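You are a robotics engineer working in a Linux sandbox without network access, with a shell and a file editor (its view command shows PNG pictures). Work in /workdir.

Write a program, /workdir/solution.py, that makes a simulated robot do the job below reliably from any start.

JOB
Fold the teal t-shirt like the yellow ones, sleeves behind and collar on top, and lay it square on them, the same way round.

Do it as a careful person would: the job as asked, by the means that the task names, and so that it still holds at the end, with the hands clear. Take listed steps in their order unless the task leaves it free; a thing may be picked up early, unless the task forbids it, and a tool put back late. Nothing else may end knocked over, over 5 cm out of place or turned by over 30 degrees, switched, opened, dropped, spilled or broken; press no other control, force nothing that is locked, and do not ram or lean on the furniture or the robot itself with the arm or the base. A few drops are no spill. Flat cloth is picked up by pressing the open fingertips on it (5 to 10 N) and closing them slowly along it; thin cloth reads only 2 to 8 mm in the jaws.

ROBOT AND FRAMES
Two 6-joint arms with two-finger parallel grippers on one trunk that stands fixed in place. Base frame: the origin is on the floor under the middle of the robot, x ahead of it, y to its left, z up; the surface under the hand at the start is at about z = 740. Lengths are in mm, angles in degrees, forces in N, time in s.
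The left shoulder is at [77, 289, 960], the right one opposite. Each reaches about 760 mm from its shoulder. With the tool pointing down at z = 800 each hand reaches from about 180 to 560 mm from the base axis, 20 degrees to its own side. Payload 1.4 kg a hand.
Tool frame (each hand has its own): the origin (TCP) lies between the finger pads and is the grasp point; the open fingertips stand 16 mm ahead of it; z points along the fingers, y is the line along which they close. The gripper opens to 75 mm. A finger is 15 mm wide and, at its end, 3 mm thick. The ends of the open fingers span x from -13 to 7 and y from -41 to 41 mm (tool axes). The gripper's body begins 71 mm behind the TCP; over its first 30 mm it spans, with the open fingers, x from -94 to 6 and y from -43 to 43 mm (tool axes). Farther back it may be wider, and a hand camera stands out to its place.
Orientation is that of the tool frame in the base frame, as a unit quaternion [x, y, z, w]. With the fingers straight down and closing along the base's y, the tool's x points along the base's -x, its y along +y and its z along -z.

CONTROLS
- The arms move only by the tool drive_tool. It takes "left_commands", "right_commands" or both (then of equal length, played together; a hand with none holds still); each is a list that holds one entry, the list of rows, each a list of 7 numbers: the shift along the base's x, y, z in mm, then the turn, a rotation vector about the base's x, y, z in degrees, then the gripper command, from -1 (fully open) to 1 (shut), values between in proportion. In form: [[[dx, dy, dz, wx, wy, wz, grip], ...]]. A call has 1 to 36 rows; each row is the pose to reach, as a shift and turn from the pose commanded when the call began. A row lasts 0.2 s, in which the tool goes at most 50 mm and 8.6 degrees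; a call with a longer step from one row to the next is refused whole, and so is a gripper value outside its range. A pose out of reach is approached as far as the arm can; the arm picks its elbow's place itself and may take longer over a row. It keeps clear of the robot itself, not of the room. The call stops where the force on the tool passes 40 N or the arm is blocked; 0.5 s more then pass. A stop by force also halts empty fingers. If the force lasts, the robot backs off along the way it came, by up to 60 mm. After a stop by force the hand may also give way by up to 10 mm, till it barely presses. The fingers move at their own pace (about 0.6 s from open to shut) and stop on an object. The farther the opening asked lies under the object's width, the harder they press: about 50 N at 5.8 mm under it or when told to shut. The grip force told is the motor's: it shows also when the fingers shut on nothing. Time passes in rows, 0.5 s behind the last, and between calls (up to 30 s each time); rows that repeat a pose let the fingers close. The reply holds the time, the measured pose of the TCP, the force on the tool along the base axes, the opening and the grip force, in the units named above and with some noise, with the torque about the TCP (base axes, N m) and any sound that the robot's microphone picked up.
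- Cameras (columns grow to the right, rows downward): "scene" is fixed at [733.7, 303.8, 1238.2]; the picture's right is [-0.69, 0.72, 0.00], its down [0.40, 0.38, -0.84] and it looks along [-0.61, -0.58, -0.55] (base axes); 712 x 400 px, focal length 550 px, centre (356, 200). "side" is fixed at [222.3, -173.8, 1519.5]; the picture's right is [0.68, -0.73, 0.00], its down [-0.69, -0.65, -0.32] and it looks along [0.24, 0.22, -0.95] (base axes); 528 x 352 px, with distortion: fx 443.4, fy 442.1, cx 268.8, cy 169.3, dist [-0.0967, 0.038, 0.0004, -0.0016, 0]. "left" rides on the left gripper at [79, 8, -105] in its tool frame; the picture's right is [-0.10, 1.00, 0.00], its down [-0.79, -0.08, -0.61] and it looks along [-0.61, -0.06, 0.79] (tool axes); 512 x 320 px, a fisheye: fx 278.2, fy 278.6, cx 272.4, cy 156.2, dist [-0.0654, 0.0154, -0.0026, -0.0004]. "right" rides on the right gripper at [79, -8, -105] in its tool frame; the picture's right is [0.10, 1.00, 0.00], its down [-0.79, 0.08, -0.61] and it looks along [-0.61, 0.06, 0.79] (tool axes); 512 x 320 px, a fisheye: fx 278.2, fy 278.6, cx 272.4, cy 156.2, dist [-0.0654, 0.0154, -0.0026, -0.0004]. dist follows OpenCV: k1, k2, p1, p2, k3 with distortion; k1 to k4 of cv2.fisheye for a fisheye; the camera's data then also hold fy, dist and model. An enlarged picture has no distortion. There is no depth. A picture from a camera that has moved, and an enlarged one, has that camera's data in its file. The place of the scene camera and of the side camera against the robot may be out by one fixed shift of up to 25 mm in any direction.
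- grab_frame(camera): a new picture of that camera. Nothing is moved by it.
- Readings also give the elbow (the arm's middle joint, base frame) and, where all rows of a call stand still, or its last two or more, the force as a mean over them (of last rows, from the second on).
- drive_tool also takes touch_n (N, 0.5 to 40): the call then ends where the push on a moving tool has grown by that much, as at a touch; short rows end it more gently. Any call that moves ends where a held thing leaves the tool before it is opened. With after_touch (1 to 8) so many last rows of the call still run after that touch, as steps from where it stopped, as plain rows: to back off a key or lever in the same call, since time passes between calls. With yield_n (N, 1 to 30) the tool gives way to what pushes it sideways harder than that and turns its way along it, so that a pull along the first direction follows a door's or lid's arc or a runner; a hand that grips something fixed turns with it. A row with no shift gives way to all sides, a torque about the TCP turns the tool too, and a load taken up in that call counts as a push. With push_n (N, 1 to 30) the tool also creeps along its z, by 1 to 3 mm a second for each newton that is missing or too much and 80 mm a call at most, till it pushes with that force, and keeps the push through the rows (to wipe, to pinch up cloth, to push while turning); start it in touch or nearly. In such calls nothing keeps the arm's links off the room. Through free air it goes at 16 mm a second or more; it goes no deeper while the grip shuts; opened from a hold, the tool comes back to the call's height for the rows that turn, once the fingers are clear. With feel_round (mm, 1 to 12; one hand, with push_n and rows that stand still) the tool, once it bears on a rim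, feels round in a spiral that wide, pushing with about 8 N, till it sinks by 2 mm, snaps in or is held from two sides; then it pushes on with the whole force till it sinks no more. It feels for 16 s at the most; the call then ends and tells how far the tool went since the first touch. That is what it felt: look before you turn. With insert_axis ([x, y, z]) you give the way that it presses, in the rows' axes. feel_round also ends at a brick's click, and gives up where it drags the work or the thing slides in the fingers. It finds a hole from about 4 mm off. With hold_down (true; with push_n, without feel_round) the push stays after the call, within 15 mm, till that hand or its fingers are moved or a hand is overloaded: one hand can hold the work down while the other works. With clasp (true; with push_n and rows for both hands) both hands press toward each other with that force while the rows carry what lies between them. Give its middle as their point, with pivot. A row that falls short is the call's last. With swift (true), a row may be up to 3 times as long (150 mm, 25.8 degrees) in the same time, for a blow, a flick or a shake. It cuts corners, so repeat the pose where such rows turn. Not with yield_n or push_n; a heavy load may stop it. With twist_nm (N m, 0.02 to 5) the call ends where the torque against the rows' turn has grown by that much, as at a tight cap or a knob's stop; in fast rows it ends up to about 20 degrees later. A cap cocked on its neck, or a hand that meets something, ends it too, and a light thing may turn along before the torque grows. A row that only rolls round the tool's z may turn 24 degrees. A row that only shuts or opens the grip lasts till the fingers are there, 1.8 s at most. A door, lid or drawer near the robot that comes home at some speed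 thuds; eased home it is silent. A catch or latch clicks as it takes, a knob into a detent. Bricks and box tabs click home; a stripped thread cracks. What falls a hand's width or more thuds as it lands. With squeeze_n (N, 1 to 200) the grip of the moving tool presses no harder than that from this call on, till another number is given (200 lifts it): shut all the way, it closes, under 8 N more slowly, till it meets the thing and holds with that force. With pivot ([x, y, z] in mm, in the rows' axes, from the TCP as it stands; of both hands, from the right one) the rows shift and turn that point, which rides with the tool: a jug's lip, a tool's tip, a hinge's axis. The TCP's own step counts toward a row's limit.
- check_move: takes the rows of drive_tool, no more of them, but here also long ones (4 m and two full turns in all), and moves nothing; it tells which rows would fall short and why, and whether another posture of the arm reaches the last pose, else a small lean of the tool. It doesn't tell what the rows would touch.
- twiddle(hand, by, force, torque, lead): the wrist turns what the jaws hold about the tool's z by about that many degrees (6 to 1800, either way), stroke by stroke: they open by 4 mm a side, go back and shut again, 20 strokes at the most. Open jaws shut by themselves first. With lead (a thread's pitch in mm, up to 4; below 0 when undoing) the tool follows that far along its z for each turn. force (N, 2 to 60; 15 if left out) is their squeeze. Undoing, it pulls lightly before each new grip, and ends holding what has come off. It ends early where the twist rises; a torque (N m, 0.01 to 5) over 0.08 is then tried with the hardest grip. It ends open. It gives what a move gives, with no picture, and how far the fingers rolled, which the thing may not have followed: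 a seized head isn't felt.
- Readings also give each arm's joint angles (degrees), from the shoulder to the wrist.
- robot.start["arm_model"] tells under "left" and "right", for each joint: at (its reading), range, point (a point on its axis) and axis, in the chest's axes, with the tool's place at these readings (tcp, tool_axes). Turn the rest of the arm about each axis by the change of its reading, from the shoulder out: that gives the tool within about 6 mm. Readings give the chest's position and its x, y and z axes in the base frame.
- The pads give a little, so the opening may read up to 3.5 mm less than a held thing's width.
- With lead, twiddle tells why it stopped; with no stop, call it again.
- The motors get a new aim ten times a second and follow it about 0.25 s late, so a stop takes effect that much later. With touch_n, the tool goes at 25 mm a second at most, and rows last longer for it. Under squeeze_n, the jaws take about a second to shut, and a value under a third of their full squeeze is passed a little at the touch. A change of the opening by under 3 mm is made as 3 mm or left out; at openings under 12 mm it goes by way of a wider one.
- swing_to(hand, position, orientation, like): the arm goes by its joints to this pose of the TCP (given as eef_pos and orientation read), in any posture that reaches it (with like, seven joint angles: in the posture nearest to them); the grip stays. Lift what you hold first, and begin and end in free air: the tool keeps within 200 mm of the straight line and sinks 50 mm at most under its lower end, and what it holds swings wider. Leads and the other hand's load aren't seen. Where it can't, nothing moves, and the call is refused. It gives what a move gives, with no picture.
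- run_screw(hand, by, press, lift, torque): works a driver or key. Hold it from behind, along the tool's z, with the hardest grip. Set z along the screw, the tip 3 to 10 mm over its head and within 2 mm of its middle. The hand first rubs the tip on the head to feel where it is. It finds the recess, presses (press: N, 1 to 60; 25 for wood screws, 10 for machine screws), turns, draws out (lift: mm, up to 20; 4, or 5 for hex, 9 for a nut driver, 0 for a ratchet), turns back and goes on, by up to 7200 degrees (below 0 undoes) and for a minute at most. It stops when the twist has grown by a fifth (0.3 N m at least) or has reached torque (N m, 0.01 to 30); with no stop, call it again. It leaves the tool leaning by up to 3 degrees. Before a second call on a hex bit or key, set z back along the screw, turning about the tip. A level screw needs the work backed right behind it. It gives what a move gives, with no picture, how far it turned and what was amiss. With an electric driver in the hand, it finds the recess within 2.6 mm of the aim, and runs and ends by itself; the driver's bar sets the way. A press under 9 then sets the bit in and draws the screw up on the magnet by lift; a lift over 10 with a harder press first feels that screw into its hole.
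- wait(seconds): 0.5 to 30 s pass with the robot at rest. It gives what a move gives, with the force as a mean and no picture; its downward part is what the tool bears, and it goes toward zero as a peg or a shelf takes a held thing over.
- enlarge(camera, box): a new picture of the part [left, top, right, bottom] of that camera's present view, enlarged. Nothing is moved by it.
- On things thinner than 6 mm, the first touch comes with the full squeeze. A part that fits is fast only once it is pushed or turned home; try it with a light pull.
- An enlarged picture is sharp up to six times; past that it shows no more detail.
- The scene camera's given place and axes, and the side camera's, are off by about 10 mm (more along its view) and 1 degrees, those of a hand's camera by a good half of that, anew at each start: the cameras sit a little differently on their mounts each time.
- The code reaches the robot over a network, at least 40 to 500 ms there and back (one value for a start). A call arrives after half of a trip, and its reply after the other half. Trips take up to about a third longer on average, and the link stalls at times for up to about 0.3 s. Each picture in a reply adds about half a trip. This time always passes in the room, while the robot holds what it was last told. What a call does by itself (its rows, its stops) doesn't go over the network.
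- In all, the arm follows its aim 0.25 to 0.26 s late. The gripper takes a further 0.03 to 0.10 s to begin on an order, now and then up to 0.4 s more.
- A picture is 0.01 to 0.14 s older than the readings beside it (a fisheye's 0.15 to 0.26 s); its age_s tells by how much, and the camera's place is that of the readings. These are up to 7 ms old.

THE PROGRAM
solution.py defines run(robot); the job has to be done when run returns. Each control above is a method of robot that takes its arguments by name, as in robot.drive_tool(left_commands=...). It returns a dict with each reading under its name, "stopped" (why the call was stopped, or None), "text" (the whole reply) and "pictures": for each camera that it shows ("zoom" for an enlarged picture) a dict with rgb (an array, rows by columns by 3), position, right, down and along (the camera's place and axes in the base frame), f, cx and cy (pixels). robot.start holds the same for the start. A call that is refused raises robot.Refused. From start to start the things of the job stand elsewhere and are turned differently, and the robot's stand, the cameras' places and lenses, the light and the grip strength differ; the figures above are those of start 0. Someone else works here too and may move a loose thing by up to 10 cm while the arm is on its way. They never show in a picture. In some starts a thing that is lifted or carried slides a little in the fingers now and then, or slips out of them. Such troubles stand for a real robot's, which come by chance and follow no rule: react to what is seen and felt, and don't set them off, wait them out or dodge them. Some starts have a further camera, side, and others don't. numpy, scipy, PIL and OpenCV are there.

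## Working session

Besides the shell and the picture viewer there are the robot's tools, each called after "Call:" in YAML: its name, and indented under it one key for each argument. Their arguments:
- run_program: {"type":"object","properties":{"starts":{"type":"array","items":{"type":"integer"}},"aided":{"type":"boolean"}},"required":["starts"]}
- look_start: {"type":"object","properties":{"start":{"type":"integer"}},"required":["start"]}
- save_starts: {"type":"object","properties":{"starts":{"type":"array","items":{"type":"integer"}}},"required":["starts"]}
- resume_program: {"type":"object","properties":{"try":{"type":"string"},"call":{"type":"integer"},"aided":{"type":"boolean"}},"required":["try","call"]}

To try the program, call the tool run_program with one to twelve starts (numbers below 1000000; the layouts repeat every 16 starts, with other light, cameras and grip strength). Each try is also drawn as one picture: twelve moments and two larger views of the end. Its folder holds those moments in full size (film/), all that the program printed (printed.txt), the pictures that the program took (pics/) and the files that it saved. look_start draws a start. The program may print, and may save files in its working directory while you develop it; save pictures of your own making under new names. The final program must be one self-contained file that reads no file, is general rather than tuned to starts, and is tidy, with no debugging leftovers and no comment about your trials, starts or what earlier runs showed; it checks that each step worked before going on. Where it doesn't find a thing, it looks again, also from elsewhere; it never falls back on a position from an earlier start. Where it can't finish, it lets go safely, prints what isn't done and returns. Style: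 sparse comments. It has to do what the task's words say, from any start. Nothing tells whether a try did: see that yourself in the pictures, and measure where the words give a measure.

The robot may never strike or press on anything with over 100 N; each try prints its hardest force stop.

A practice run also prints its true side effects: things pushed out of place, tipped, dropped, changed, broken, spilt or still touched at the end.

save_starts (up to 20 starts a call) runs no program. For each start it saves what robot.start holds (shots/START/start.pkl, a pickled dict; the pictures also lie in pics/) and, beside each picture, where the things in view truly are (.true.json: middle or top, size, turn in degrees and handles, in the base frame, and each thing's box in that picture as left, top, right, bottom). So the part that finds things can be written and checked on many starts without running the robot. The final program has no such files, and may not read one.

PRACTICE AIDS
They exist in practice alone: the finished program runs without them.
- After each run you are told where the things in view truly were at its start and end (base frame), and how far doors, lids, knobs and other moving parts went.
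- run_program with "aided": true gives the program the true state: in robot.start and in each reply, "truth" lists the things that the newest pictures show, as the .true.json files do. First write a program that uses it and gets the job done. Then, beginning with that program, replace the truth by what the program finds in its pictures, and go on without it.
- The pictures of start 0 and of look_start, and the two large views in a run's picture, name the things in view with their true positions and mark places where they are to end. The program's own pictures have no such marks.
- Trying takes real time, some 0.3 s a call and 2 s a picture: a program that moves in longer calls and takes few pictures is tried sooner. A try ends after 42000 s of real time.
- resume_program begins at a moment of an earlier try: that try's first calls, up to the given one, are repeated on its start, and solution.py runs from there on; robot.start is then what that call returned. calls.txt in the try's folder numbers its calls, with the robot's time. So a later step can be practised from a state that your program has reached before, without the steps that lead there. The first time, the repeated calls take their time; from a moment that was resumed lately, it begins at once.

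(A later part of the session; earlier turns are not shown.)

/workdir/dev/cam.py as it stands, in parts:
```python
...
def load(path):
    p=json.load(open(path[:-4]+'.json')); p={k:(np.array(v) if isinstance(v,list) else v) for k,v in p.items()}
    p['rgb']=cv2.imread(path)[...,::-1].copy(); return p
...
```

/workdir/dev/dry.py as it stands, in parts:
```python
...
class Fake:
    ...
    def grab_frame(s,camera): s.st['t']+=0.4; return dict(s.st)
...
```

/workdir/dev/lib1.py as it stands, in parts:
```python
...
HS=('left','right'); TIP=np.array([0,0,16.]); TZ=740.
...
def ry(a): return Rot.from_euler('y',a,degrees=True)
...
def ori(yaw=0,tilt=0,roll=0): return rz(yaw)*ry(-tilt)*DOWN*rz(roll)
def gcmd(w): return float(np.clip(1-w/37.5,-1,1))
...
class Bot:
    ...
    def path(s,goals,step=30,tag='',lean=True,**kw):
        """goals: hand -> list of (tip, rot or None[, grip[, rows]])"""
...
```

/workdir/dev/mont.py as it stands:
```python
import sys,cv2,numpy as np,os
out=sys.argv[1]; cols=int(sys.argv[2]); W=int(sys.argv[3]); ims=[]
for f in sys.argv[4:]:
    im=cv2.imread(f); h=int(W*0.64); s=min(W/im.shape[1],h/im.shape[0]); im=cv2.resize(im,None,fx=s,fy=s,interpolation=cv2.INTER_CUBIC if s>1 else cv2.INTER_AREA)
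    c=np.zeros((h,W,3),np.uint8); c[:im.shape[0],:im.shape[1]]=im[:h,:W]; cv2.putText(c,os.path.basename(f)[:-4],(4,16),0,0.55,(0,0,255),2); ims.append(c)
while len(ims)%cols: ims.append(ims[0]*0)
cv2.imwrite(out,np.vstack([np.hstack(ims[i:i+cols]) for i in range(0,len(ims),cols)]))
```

View /tmp/e.png

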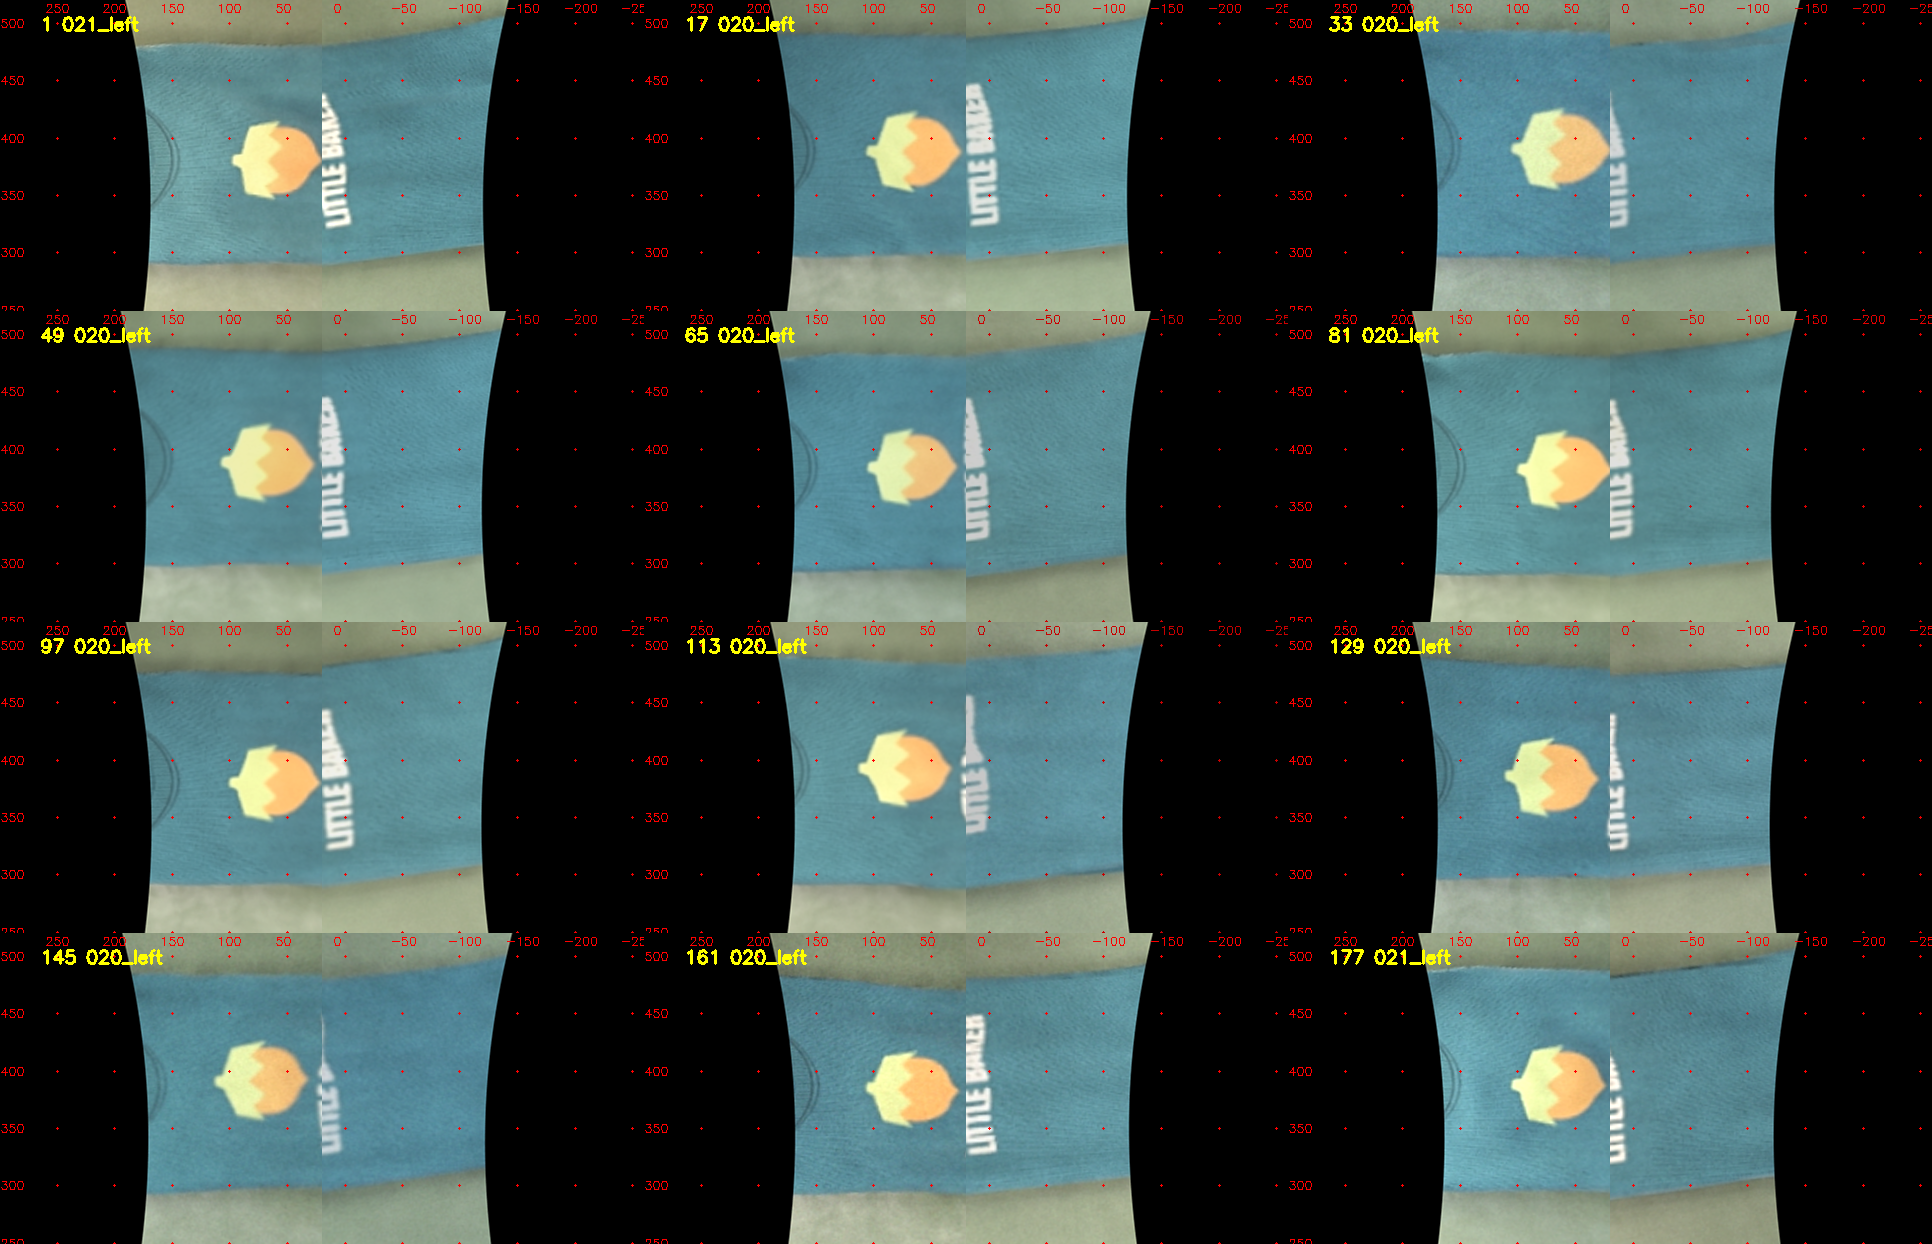

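```bash
cd /workdir; f(){ ls runs/008_start$1/pics/*_$2.png | tail -$3 | head -1; }; python3 dev/mont.py /tmp/a.png 3 620 runs/008_start1/pics/036_right.png runs/008_start1/pics/062_right.png runs/008_start1/pics/044_scene.png runs/008_start1/pics/045_left.png runs/008_start1/pics/046_right.png runs/008_start1/pics/048_scene.png $(f 17 right 2) $(f 33 right 2) runs/008_start1/pics/049_left.png; for s in 17 33 97; do grep -A2 -E 'down|push' runs/008_start$s/log.txt | grep -v ' l tip' | cut -c1-150; done
```

```text
[23] down t=56.7 real=1378  
     r tip=[455.0, -517.0, 762.0] err=[1.0, -4.0, 12.0] [-1.0, -1.0, 1.0] F=[0.5, -1.2, 1.8] w=75.0
[24] push t=62.8 real=1400  
     r tip=[392.0, -257.0, 869.0] err=[-0.0, -1.0, -11.0] [-1.0, 0.0, -0.0] F=[-0.4, 1.4, -3.1] w=75.0
--
[44] down t=99.5 real=2387  
     r tip=[390.0, -16.0, 765.0] err=[0.0, 2.0, 15.0] [1.0, -0.0, -1.0] F=[0.4, 0.4, 2.1] w=75.0
[45] push t=105.4 real=2605  
     r tip=[422.0, -255.0, 868.0] err=[1.0, -1.0, -12.0] [0.0, 1.0, 0.0] F=[-0.1, -1.6, -1.9] w=75.0
[23] down t=59.6 real=1391  
     r tip=[454.0, -515.0, 762.0] err=[0.0, -2.0, 12.0] [-1.0, 0.0, 1.0] F=[0.0, -1.4, 2.4] w=75.1
[24] push t=65.8 real=1416  
     r tip=[394.0, -256.0, 871.0] err=[1.0, -0.0, -9.0] [-1.0, 0.0, -0.0] F=[0.5, 0.9, -3.0] w=75.1
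--
[40] down t=98.2 real=2097  
     r tip=[388.0, -13.0, 766.0] err=[1.0, 3.0, 16.0] [1.0, -0.0, -1.0] F=[0.7, 0.5, 1.5] w=75.1
[41] push t=104.3 real=2310  
     r tip=[420.0, -254.0, 867.0] err=[-0.0, 0.0, -13.0] [1.0, 1.0, 0.0] F=[-0.9, -1.3, -3.5] w=75.1
[34] down t=75.4 real=1875  
     r tip=[463.0, -517.0, 764.0] err=[1.0, -4.0, 14.0] [-1.0, -0.0, 1.0] F=[-1.1, -0.1, 2.1] w=75.1
[35] push t=82.5 real=1962  
     r tip=[352.0, -178.0, 870.0] err=[1.0, -0.0, -10.0] [-1.0, 0.0, -0.0] F=[-1.0, 1.2, -1.0] w=75.1
--
[51] down t=109.1 real=2497  
     r tip=[332.0, 60.0, 759.0] err=[-0.0, 1.0, 9.0] [1.0, -0.0, -1.0] F=[-5.9, -9.5, 1.6] w=74.9
[52] push t=116.2 real=2744  
     r tip=[412.0, -256.0, 869.0] err=[1.0, -3.0, -11.0] [0.0, 0.0, 0.0] F=[0.7, -0.9, -2.5] w=74.9
```

View /tmp/a.png

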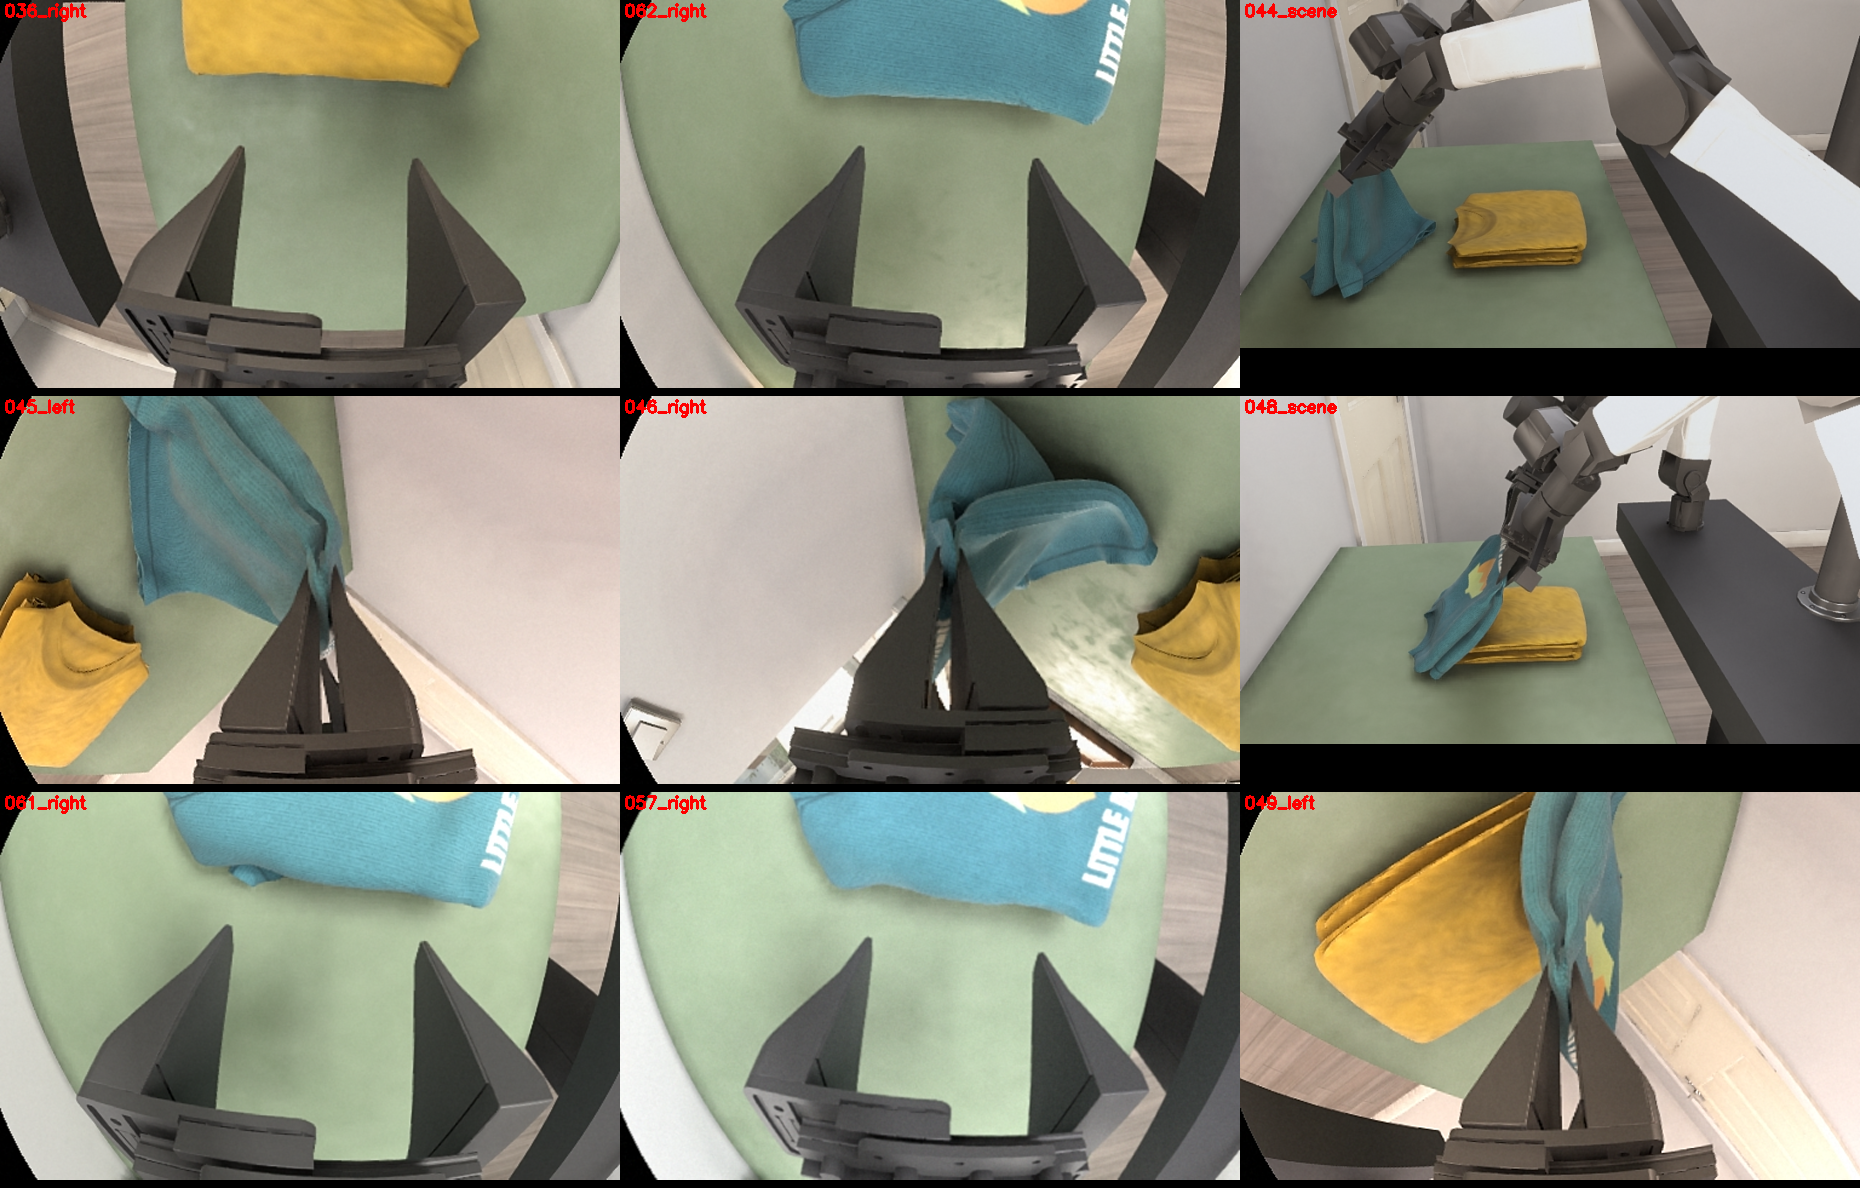

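```bash
cd /workdir; python3 dev/mont.py /tmp/a.png 6 320 $(for s in 0 1 2 3 4 5 6 7 8 9 10 11 12 13 14 15 17 33 49 65 81; do echo shots/$s/pics/000_left.png shots/$s/pics/000_right.png; done); cat shots/0/pics/000_left.json
```

```text
{"position": [235.5, 111.0, 1060.4], "right": [0.1071, 0.9942, -0.0044], "down": [0.7986, -0.0834, 0.5961], "along": [0.5922, -0.0674, -0.8029], "f": 278.2, "cx": 272.4, "cy": 156.2, "fy": 278.6, "dist": [-0.0654, 0.0154, -0.0026, -0.0004], "model": "fisheye", "age_s": 0.23}
```

View /tmp/a.png

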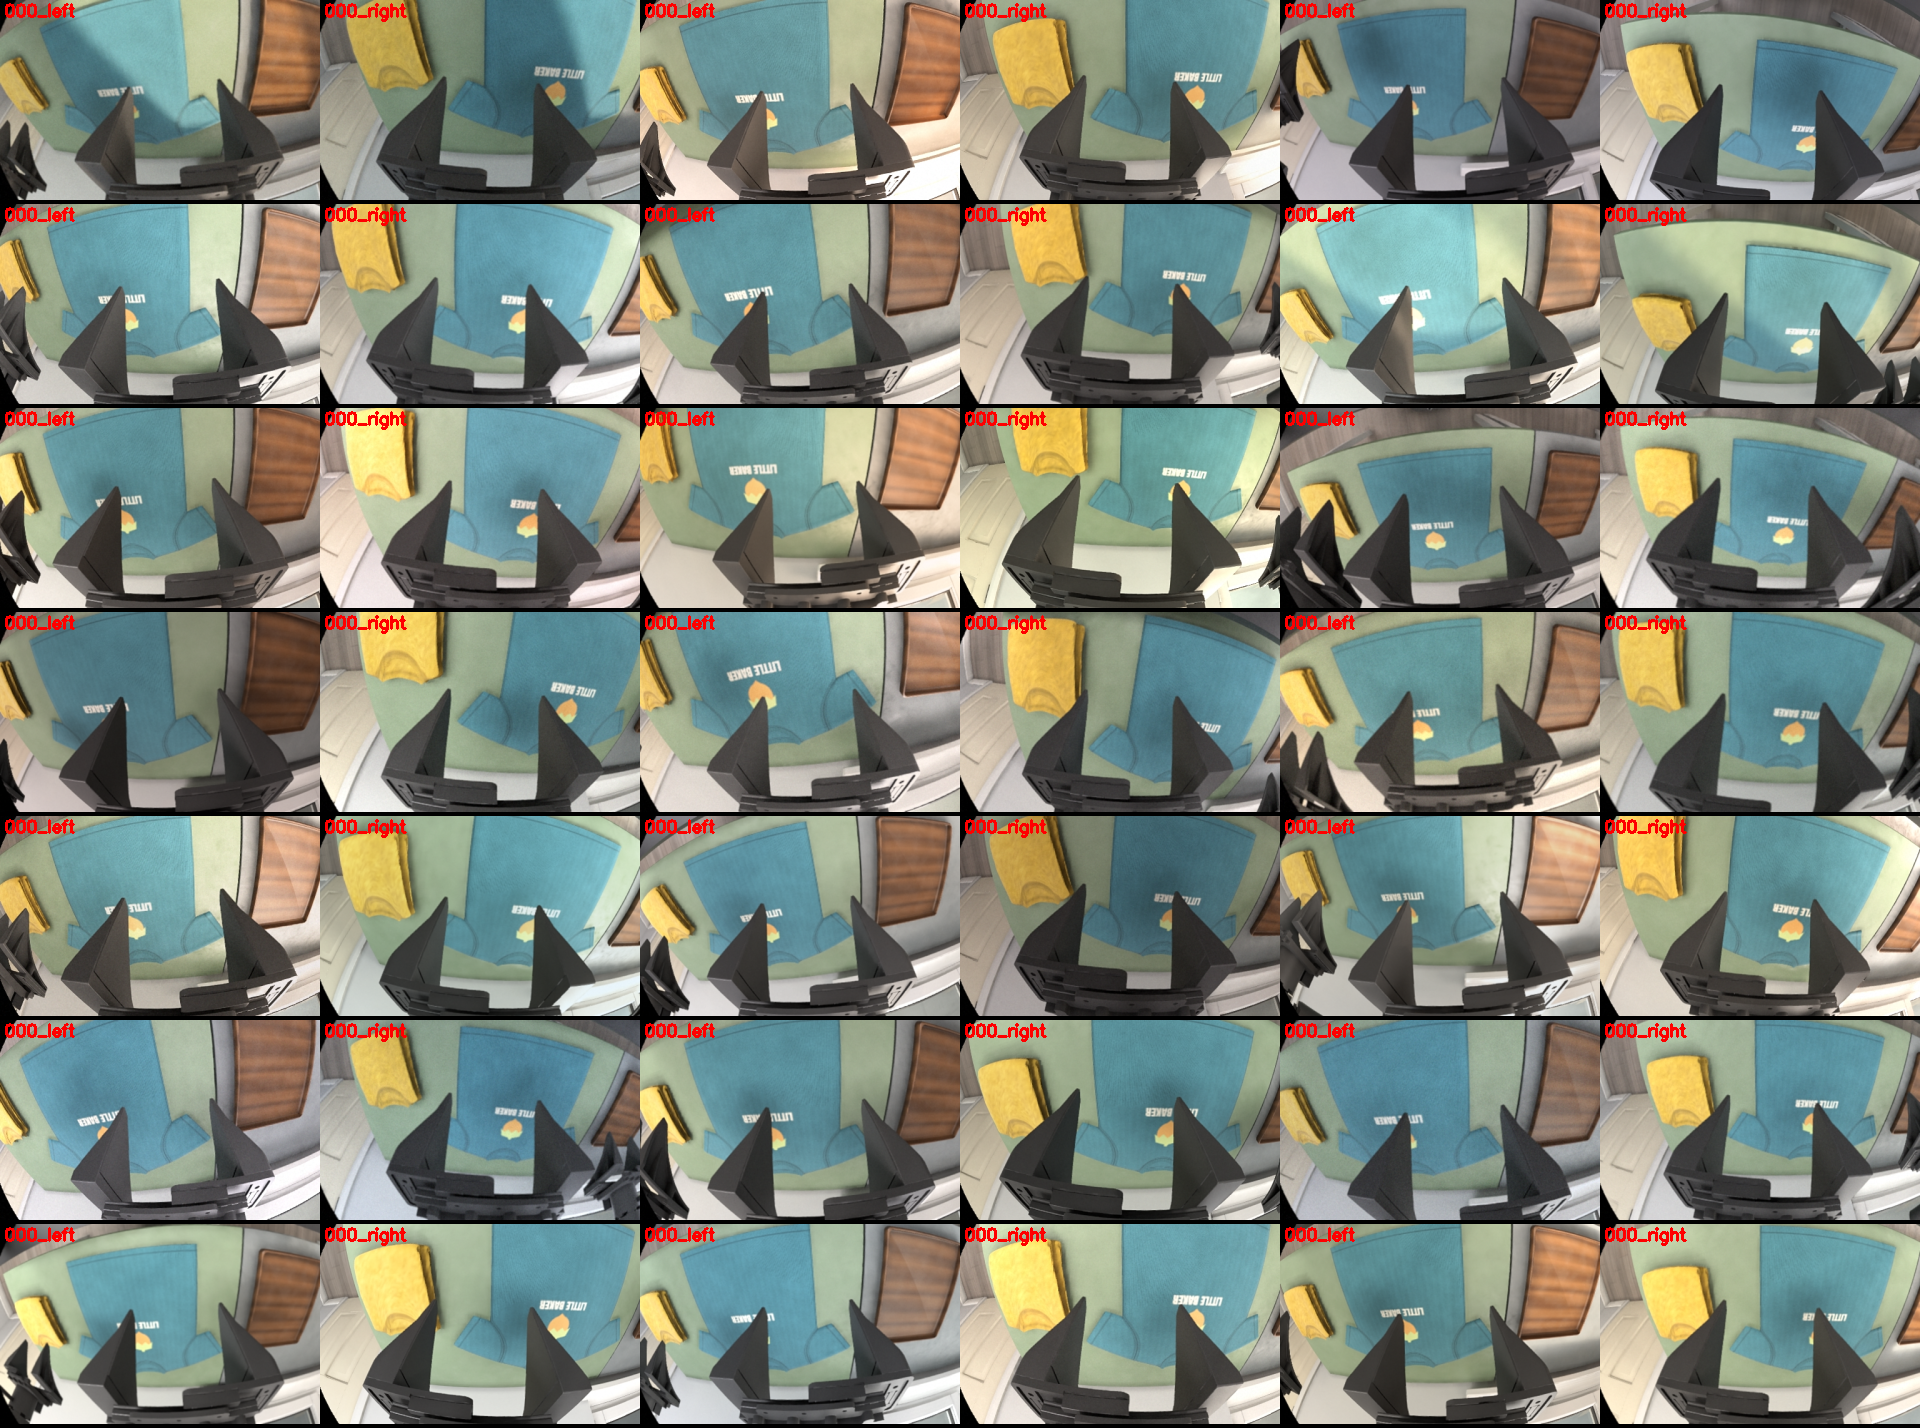

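```bash
cd /workdir/dev; cat > col.py <<'EOF'
from cam import *
import glob,pickle
rng=np.random.default_rng(0)
im=np.full((700,1400,3),255,np.uint8)
for s in sorted(int(x.split('/')[-1]) for x in glob.glob('../shots/*')):
    th={}
    for f in glob.glob(f'../shots/{s}/pics/*.true.json'):
        for t in json.load(open(f))['things']: th[t['name'][:4]+str(int(t['centre'][2]>760))]=t
    c=np.array(th['teal0']['centre']); y=np.array(th['fold1']['centre'])
    for cam in('left','right'):
        p=load(f'../shots/{s}/pics/000_{cam}.png'); a=cv2.GaussianBlur(p['rgb'],(0,0),1).astype(float)
        a=a.reshape(-1,3)[rng.integers(0,512*320,2500)]
        S=a.sum(1)+30
        u=(a[:,2]-a[:,0])/S; v=(2*a[:,1]-a[:,0]-a[:,2])/S
        for uu,vv,cc,ss in zip(u,v,a,S):
            im[int(np.clip(500-vv*1200,0,699)),int(np.clip(800+uu*1300,0,1399))]=cc[::-1]*0.9
for u in np.arange(-.5,.45,.1): cv2.line(im,(int(800+u*1300),0),(int(800+u*1300),699),(200,200,200)); cv2.putText(im,f'{u:.1f}',(int(800+u*1300),690),0,.5,(0,0,0))
for v in np.arange(-.1,.45,.1): cv2.line(im,(0,int(500-v*1200)),(1399,int(500-v*1200)),(200,200,200)); cv2.putText(im,f'{v:.1f}',(0,int(500-v*1200)),0,.5,(0,0,0))
cv2.imwrite('/tmp/a.png',im)
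EOF
python3 col.py
```

```text
(no output)
```

View /tmp/a.png

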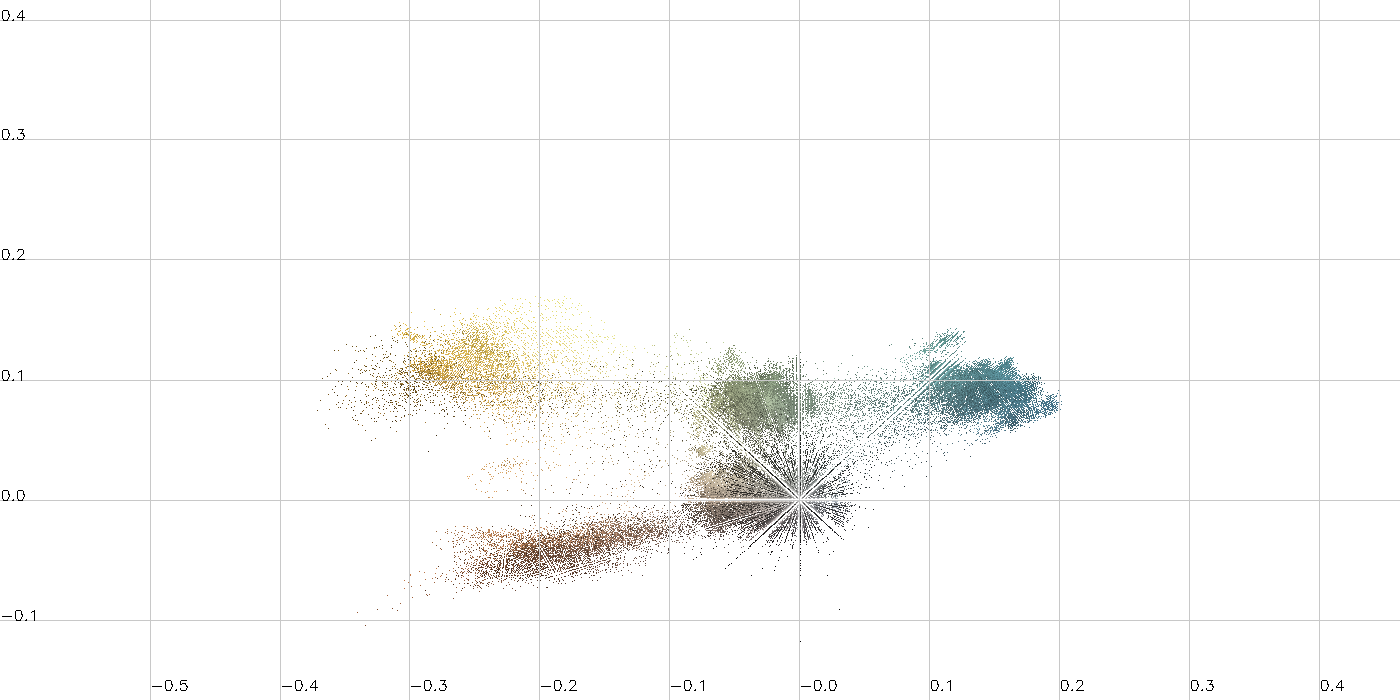

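```bash
cd /workdir/dev; cat > vis.py <<'EOF'
import cv2, numpy as np
from scipy.optimize import least_squares
from scipy.ndimage import map_coordinates
from scipy.spatial.transform import Rotation as Rot
TABLE = 740.0
HALF = np.array([(0, 166.5), (270, 166.5), (254, 207), (345, 262), (418, 140), (444, 72), (457, 55), (443, 38), (440, 0)], float)
SHIRT = np.vstack([HALF, HALF[-2::-1] * [1, -1]])

def rot2(deg):
    c, s = np.cos(np.radians(deg)), np.sin(np.radians(deg))
    return np.array([[c, -s], [s, c]])

class View:
    """A hand camera's picture, sorted into teal, yellow and table pixels."""
    def __init__(self, pic, tip):
        self.pic, self.tip = pic, np.array(tip, float)
        self.axes = np.array([pic['right'], pic['down'], pic['along']], float).T
        self.lever = np.array(pic['position'], float) - self.tip
        self.focal = np.array([pic['f'], pic['fy']])
        self.centre = np.array([pic['cx'], pic['cy']]) - 0.5
        self.angles = np.linspace(0, 1.3, 200)
        self.radii = self.angles * (1 + sum(k * self.angles ** (2 * i + 2) for i, k in enumerate(pic['dist'])))
        r, g, b = cv2.split(cv2.GaussianBlur(np.asarray(pic['rgb'], np.float32), (0, 0), 0.9))
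        self.blue = (b - r) / (r + g + b + 30)
        self.green = (2 * g - r - b) / (r + g + b + 30)
        coloured = self.green > 0.04
        tidy = lambda m: cv2.morphologyEx(m.astype(np.uint8), cv2.MORPH_OPEN, np.ones((3, 3))) > 0
        self.mask = {'teal': tidy(coloured & (self.blue > 0.055)), 'yellow': tidy(coloured & (self.blue < -0.14))}
        self.mask['table'] = tidy(coloured & (self.blue > -0.11) & (self.blue < 0.04))
        self.error = np.zeros(6)
    def pose(self, error=None):
        error = self.error if error is None else error
        turn = cv2.Rodrigues(np.radians(error[:3]))[0]
        return self.tip + error[3:] + turn @ self.lever, turn @ self.axes
    def rays(self, px):
        m = (px - self.centre) / self.focal
        r = np.linalg.norm(m, axis=1) + 1e-9
        t = np.interp(r, self.radii, self.angles)
        return np.c_[m * (np.sin(t) / r)[:, None], np.cos(t)]
    def pixels(self, points):
        at, axes = self.pose()
        d = (points - at) @ axes
        r = np.linalg.norm(d[..., :2], axis=-1) + 1e-9
        out = np.interp(np.arctan2(r, d[..., 2]), self.angles, self.radii, right=9)
        return self.centre + self.focal * d[..., :2] * (out / r)[..., None]
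    def ground(self, rays, z, error=None):
        at, axes = self.pose(error)
        d = rays @ axes.T
        return at[:2] + d[:, :2] * ((z - at[2]) / np.minimum(d[:, 2], -0.05))[:, None]
    def outline(self, colour, beside=('table',)):
        mask = self.mask[colour].astype(np.uint8)
        rings = [c[::2, 0] for c in cv2.findContours(mask, cv2.RETR_EXTERNAL, cv2.CHAIN_APPROX_NONE)[0] if cv2.contourArea(c) > 60]
        if not rings:
            return np.zeros((0, 2))
        px = np.vstack(rings)
        soft = cv2.GaussianBlur(mask.astype(np.float32), (0, 0), 2)
        n = -np.stack([cv2.Sobel(soft, -1, 1, 0), cv2.Sobel(soft, -1, 0, 1)], -1)[px[:, 1], px[:, 0]]
        n /= np.linalg.norm(n, axis=1, keepdims=True) + 1e-9
        steps = np.arange(-3.5, 4.6, 0.5)
        line = px[:, None] + n[:, None] * steps[:, None]
        read = lambda img, order: map_coordinates(img, [line[..., 1], line[..., 0]], order=order, cval=0)
        outside = np.any([self.mask[k] for k in beside], axis=0).astype(np.uint8)
        good = read(mask, 0)[:, 0] & read(outside, 0)[:, -2:].all(1) & (read(self.green, 1).min(1) > 0.035)
        blue = read(self.blue, 1)
        share = np.clip((blue - blue[:, -1:]) / (blue[:, :1] - blue[:, -1:] + 1e-9), 0, 1)
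        return (px + n * (steps[0] + 0.5 * (share.sum(1) - 0.5))[:, None])[good > 0]

def distance(points, polygon):
    a, b = polygon, np.roll(polygon, -1, axis=0)
    ab, ap = b - a, points[:, None] - a
    t = np.clip((ap * ab).sum(2) / ((ab * ab).sum(1) + 1e-9), 0, 1)
    d = np.linalg.norm(ap - t[..., None] * ab, axis=2).min(1)
    across = (a[:, 1] > points[:, 1:]) != (b[:, 1] > points[:, 1:])
    inside = (across & (ap[..., 0] < ab[:, 0] * ap[..., 1] / (ab[:, 1] + 1e-9))).sum(1) % 2
    return np.where(inside, -d, d)
EOF
cat > cal.py <<'EOF'
from vis import *
from cam import load
import glob,json,pickle
from lib1 import TIP
allp=[]; E=[]
for s in sorted(int(x.split('/')[-1]) for x in glob.glob('../shots/*')):
    th={}
    for f in glob.glob(f'../shots/{s}/pics/*.true.json'):
        for t in json.load(open(f))['things']: th[t['name'][:4]+str(int(t['centre'][2]>760))]=t
    st=pickle.load(open(f'../shots/{s}/start.pkl','rb'))
    oc=np.array(th['teal0']['own_corners']); o=oc[:2,:2].mean(0)
    for cam in('left','right'):
        R=Rot.from_quat(st[cam+'_orientation'])
        v=View(st['pictures'][cam],np.array(st[cam+'_eef_pos'])+R.apply(TIP)); px=v.outline('teal'); ry=v.rays(px)
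        f=lambda e:np.r_[distance(v.ground(ry,743,e)-o,SHIRT)/1.5,e[:3]/3,e[3:]/8]
        e=np.zeros(6)
        for sc in(10,1): e=least_squares(f,e,loss='soft_l1',f_scale=sc).x
        r=f(e)[:-6]*1.5; allp.append(v.ground(ry,743,e)-o); E.append(e)
        print(s,cam[0],len(px),'med %.1f'%np.median(abs(r)),e.round(1))
E=np.array(E); print(E.mean(0).round(1),E.std(0).round(1))
P=np.vstack(allp); im=np.full((1000,1150,3),255,np.uint8)
q=lambda p:(int(575-p[1]*2),int(960-p[0]*2))
for p in P: cv2.circle(im,q(p),0,(0,0,0))
cv2.polylines(im,[np.array([q(p) for p in SHIRT])],True,(0,0,255)); cv2.imwrite('/tmp/a.png',im)
EOF
python3 cal.py
```

```text
0 l 343 med 0.6 [ -2.2  -4.7  -0.4  -8.8 -15.4   6.5]
0 r 312 med 0.6 [-2.3 -2.3 -5.   8.4  1.2  2.6]
1 l 341 med 0.7 [  0.1   0.4   2.5 -11.1   2.4   4.4]
1 r 309 med 0.6 [-0.1  0.6 -6.   5.1  0.5  8.2]
2 l 373 med 0.5 [ -1.1  -1.6   5.4  -2.1 -10.8   2. ]
2 r 362 med 0.3 [ -0.8   0.5   0.5  -1.   -3.7 -13. ]
3 l 362 med 0.7 [-0.6  3.   3.1  2.   1.8 -0.1]
3 r 343 med 0.8 [-1.   0.6 -0.9  1.5  5.7  3.4]
4 l 319 med 0.7 [ 3.2  2.8 -0.5 -5.7 11.2 10.8]
4 r 296 med 0.5 [-1.4  1.2 -2.9  2.3 -2.7 10.4]
5 l 332 med 0.7 [ 2.7  0.  -0.9  4.1 -3.3 -0.9]
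5 r 392 med 0.4 [  1.3  -0.4  -0.5  -7.6  -0.6 -12.7]
6 l 350 med 0.8 [1.6 2.5 1.4 6.1 8.5 1.3]
6 r 343 med 0.9 [-3.3  0.2 -1.4  1.4 -5.4  5.9]
7 l 301 med 0.5 [ 0.7  1.2  7.   2.5 -3.8 10.9]
7 r 300 med 0.6 [-0.3 -3.6 -3.5 16.2 10.2 -1.5]
8 l 307 med 0.2 [ 1.3  1.7  1.1  0.2  6.  -6.6]
8 r 304 med 0.2 [ 0.9 -0.6  2.4  0.3  7.   1.8]
9 l 343 med 0.5 [-0.1 -0.3  1.8  1.  -3.6 -2.6]
9 r 287 med 0.8 [-1.9  1.5  0.1  5.7 -4.8  2.6]
10 l 312 med 0.6 [ 1.2  1.1 -2.5  4.3  3.4  6. ]
10 r 395 med 0.4 [ -5.5   8.1   0.9   2.5 -30.9   8.7]
11 l 398 med 0.5 [-0.  -3.   0.6 -5.  -8.8 11.2]
11 r 350 med 0.5 [  0.4   0.7   0.9  -1.2  -2.8 -10.4]
12 l 347 med 0.7 [ 1.6  1.1  1.   4.4 -0.1 -2.3]
12 r 362 med 0.9 [ 0.8 -1.4  1.4 -7.9  4.2  2.3]
13 l 363 med 0.6 [ 3.2 -0.  -3.3 -6.3  6.1  6.8]
13 r 310 med 0.8 [ 0.5 -1.3 -0.7  6.2  5.7 10.8]
14 l 321 med 0.8 [ -2.   -3.4   2.3  -3.3 -13.1   2.2]
14 r 277 med 0.6 [-0.7 -2.4  3.7 -7.5  2.6  7.1]
15 l 337 med 0.5 [ 4.8  1.9 -3.1 -6.5  8.2 10.7]
15 r 329 med 0.4 [-0.3 -3.3  0.6 -6.6  0.3  6.7]
17 l 355 med 0.7 [-0.1  0.7  2.1 -2.  -5.2 -2.4]
17 r 353 med 0.7 [-0.6  1.  -5.2 13.4  0.8 -4.1]
33 l 372 med 0.6 [-0.5  0.3  2.1 -4.8 -3.1 -5.6]
33 r 336 med 0.7 [-0.9  0.7 -5.1 -6.2 -1.  10.7]
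49 l 373 med 0.6 [ -0.2   0.1   2.4 -10.2  -6.1   7.2]
49 r 320 med 0.5 [-0.6  0.4 -5.6  8.7  5.8 -1.1]
65 l 360 med 0.4 [-0.3  0.5  2.  -7.7  2.3 12.9]
65 r 310 med 0.5 [-0.7  1.4 -5.8 10.3 -3.2 -0.3]
81 l 348 med 0.7 [ 0.   0.4  2.2 -8.7  1.2  3.3]
81 r 368 med 0.5 [-0.9  0.5 -5.3 -0.3  0.   4.1]
97 l 356 med 0.6 [  0.6  -0.4   2.3 -14.8  -0.6  12.2]
97 r 350 med 0.7 [-0.6  0.7 -6.   6.3  2.9  2.8]
113 l 339 med 0.8 [ 0.3  0.4  2.3  0.8 -1.   3.8]
113 r 338 med 0.6 [-0.5  0.5 -4.8  3.3  2.7 -0.9]
129 l 357 med 0.7 [ 0.   0.6  2.4  1.1 -3.1 -4.1]
129 r 347 med 0.8 [-1.3  0.5 -4.7 -1.1  1.9  6.9]
145 l 308 med 0.6 [-0.7  1.1  1.9  7.  -0.3  2.1]
145 r 338 med 0.9 [-1.   0.5 -5.2 -6.1 -1.3  5.3]
161 l 337 med 0.5 [-0.1  0.4  3.1 -5.9  4.  13.3]
161 r 313 med 0.5 [-0.6  0.9 -5.1 12.8  2.3 -5.3]
177 l 335 med 0.5 [-0.3  0.1  2.5 -7.6 -5.6 -0.1]
177 r 356 med 0.6 [-0.4  0.5 -5.7 -6.5 -1.8  3.3]
[-0.2  0.2 -0.5 -0.5 -0.6  2.9] [1.6 1.9 3.3 6.7 6.8 6.2]
```

View /tmp/a.png

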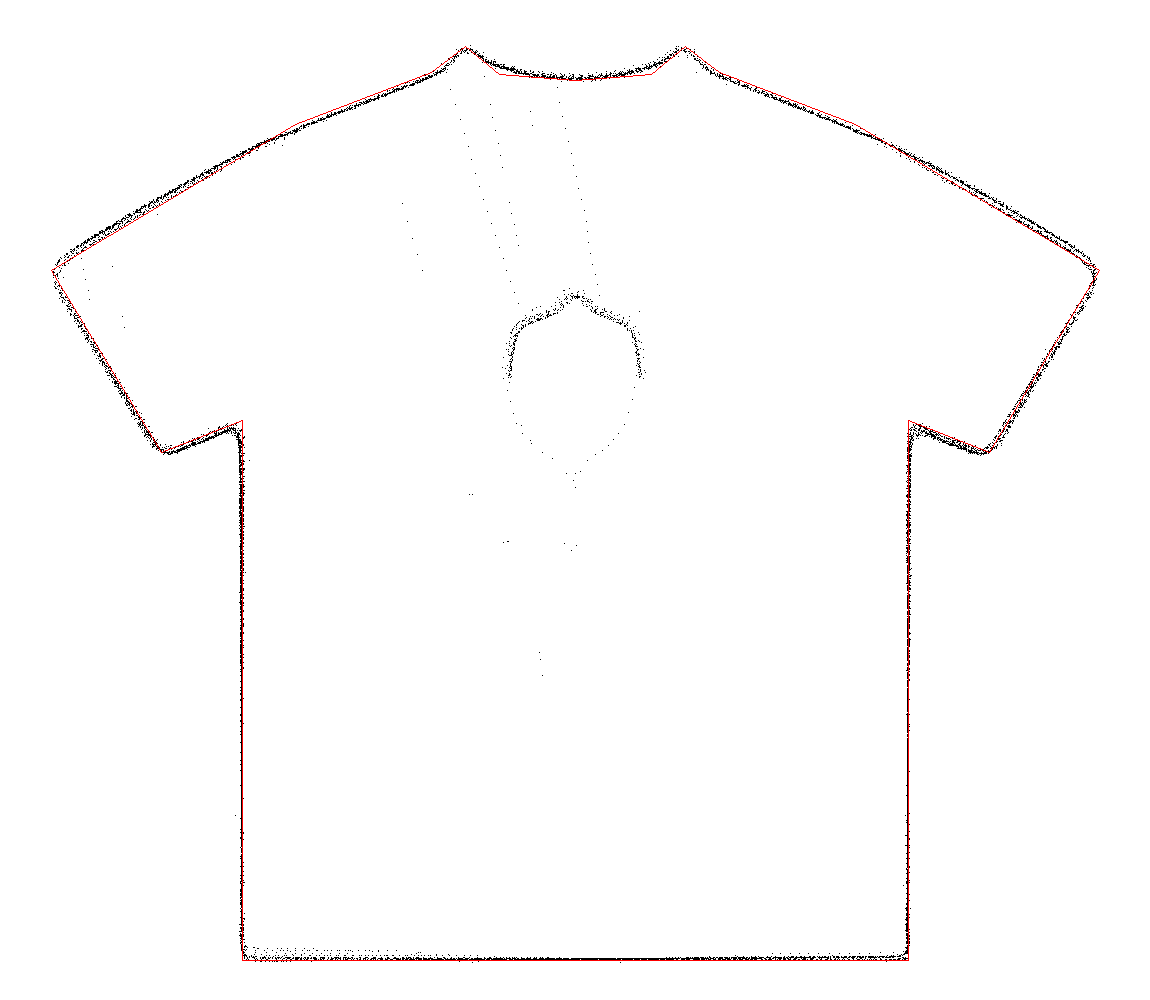

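```bash
cd /workdir/dev; cat > e6.py <<'EOF'
import sys,pickle
POSES=[(330,150,950,0,0,0),(330,150,830,0,0,0),(400,180,960,-80,5,0),(400,180,830,-90,0,0),(300,130,850,-90,0,0),(450,150,830,-90,25,0),(560,120,820,-35,25,0),(350,130,830,60,0,0),
 (280,140,900,-45,0,0),(480,90,900,-90,25,30),(300,90,860,-90,25,25),(420,140,1020,-30,20,0),(330,150,950,0,0,0),(350,150,930,30,-10,0),(520,120,900,-60,35,0),(400,180,960,-80,5,0),(380,220,900,-110,0,0),(300,200,980,-40,0,0)]
def run(robot):
    b=Bot(robot); dry=type(robot).__name__=='Fake'; rec=[]
    if not dry: sys.stdout=open('log.txt','w')
    t=[t for t in robot.start['truth'] if 'teal' in t['name']][0]; h=t['own_corners'][0][0]; c=t['centre'][1]
    def keep(r,tag): rec.append((tag,{k:v for k,v in r.items() if k not in('text',)}))
    keep(robot.start,'start')
    for x,y,z,yaw,tilt,lean in POSES:
        g={}
        for k,s in(('left',1),('right',-1)):
            p=[x,s*y+c*.5,z]; R=ry(-lean)*ori(s*yaw,tilt); g[k]=[(p,R,-1),(p,R,-1,2)]
        b.path(g,45,'pose')
        for k in HS: keep(robot.grab_frame(camera=k),k)
    for yaw,tilt,x in((0,0,h+90),(-90,0,h+150),(-90,25,h+120)):
        P={'left':np.array([x,c+222,TZ]),'right':np.array([x,c-(222 if yaw else 215),TZ])}; R={'left':ori(yaw,tilt),'right':ori(-yaw,tilt)}
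        b.path({k:[(P[k]+[0,0,90],R[k],gcmd(48)),(P[k]+[0,0,25],R[k]),(P[k]+[0,0,25],None)] for k in HS},45,'hover')
        for k in HS: keep(robot.grab_frame(camera=k),k)
        for z in(12,4,-4,-12,-20):
            b.path({k:[(P[k]+[0,0,z],None,None,2),(P[k]+[0,0,z],None,None,2)] for k in HS},45,'touch'); keep(b.st,'touch%d'%z)
            if z in(-4,-20):
                for k in HS: keep(robot.grab_frame(camera=k),'t'+k)
        b.path({k:[(P[k]+[0,0,90],None)] for k in HS},45,'up')
    if not dry:
        for tag,r in rec:
            for p in r.get('pictures',{}).values(): p['rgb']=cv2.imencode('.png',np.asarray(p['rgb']))[1]
        pickle.dump(rec,open('rec.pkl','wb'))
EOF
cat lib1.py e6.py > ../solution.py; python3 dry.py 0 2 4 7 10 2>&1 | cut -c1-230; python3 -c "
import pickle; s=pickle.load(open('/workdir/shots/0/start.pkl','rb')); print(s.keys()); print(s['arm_model']); print(s['pictures']['left'].keys())"
```

```text
== start 0
   total 103
== start 2
   total 103
== start 4
   total 103
== start 7
   total 103
== start 10
   total 103
dict_keys(['stopped', 'text', 't', 'left_eef_pos', 'left_orientation', 'left_contact_force', 'left_ft_torque', 'left_gripper_width', 'left_grip_force', 'left_joint angles', 'left_elbow', 'right_eef_pos', 'right_orientation', 'right_contact_force', 'right_ft_torque', 'right_gripper_width', 'right_grip_force', 'right_joint angles', 'right_elbow', 'chest position', 'chest axes', 'pictures', 'arm_model'])
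{'left': {'at': [33.52, 19.55, 0.0, 87.79, 73.55, 89.26, 32.9], 'range': [[-148.0, 173.0], [-88.0, 118.0], [0.0, 0.0], [2.0, 175.0], [-88.0, 88.0], [2.0, 178.0], [-118.0, 118.0]], 'point': [[60.0, 300.0, -40.9], [76.7, 288.9, 0.0], [76.7, 288.9, 0.0], [150.3, 240.2, 248.8], [360.2, 101.1, 233.1], [392.2, 80.0, 158.5], [358.5, 101.7, 123.8]], 'axis': [[0.0, 0.0, -1.0], [0.5522, 0.8337, 0.0], [0.0, 0.0, 0.0], [0.5522, 0.8337, 0.0], [0.5522, 0.8337, 0.0], [0.8336, -0.5522, -0.0154], [0.02, 0.0022, 0.9998]], 'slides': [False, False, False, False, False, False, False], 'tcp': [311.9, 101.9, -6.3], 'tool_axes': [[-0.9997, 0.0107, 0.0199], [0.0106, 0.9999, -0.0024], [-0.02, -0.0022, -0.9998]]}, 'right': {'at': [13.4, 18.01, 0.0, 90.14, 71.64, 89.36, 13.15], 'range': [[-148.0, 173.0], [-88.0, 118.0], [0.0, 0.0], [2.0, 175.0], [-88.0, 88.0], [2.0, 178.0], [-118.0, 118.0]], 'point': [[60.0, -300.0, -40.9], [79.4, -295.3, 0.0], [79.4, -295.3, 0.0], [158.9, -276.4, 251.1], [403.5, -218.1, 231.7], [442.2, -208.9, 157.9], [403.8, -217.7, 122.4]], 'axis': [[0.0, 0.0, 1.0], [-0.2318, 0.9728, 0.0], [0.0, 0.0, 0.0], [-0.2318, 0.9728, 0.0], [-0.2318, 0.9728, 0.0], [-0.9728, -0.2318, -0.0037], [0.001, 0.0117, -0.9999]], 'slides': [False, False, False, False, False, False, False], 'tcp': [359.9, -216.3, -8.6], 'tool_axes': [[-1.0, -0.0044, -0.001], [-0.0044, 0.9999, 0.0117], [0.001, 0.0117, -0.9999]]}}
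dict_keys(['position', 'right', 'down', 'along', 'f', 'cx', 'cy', 'fy', 'dist', 'model', 'age_s', 'rgb'])
```

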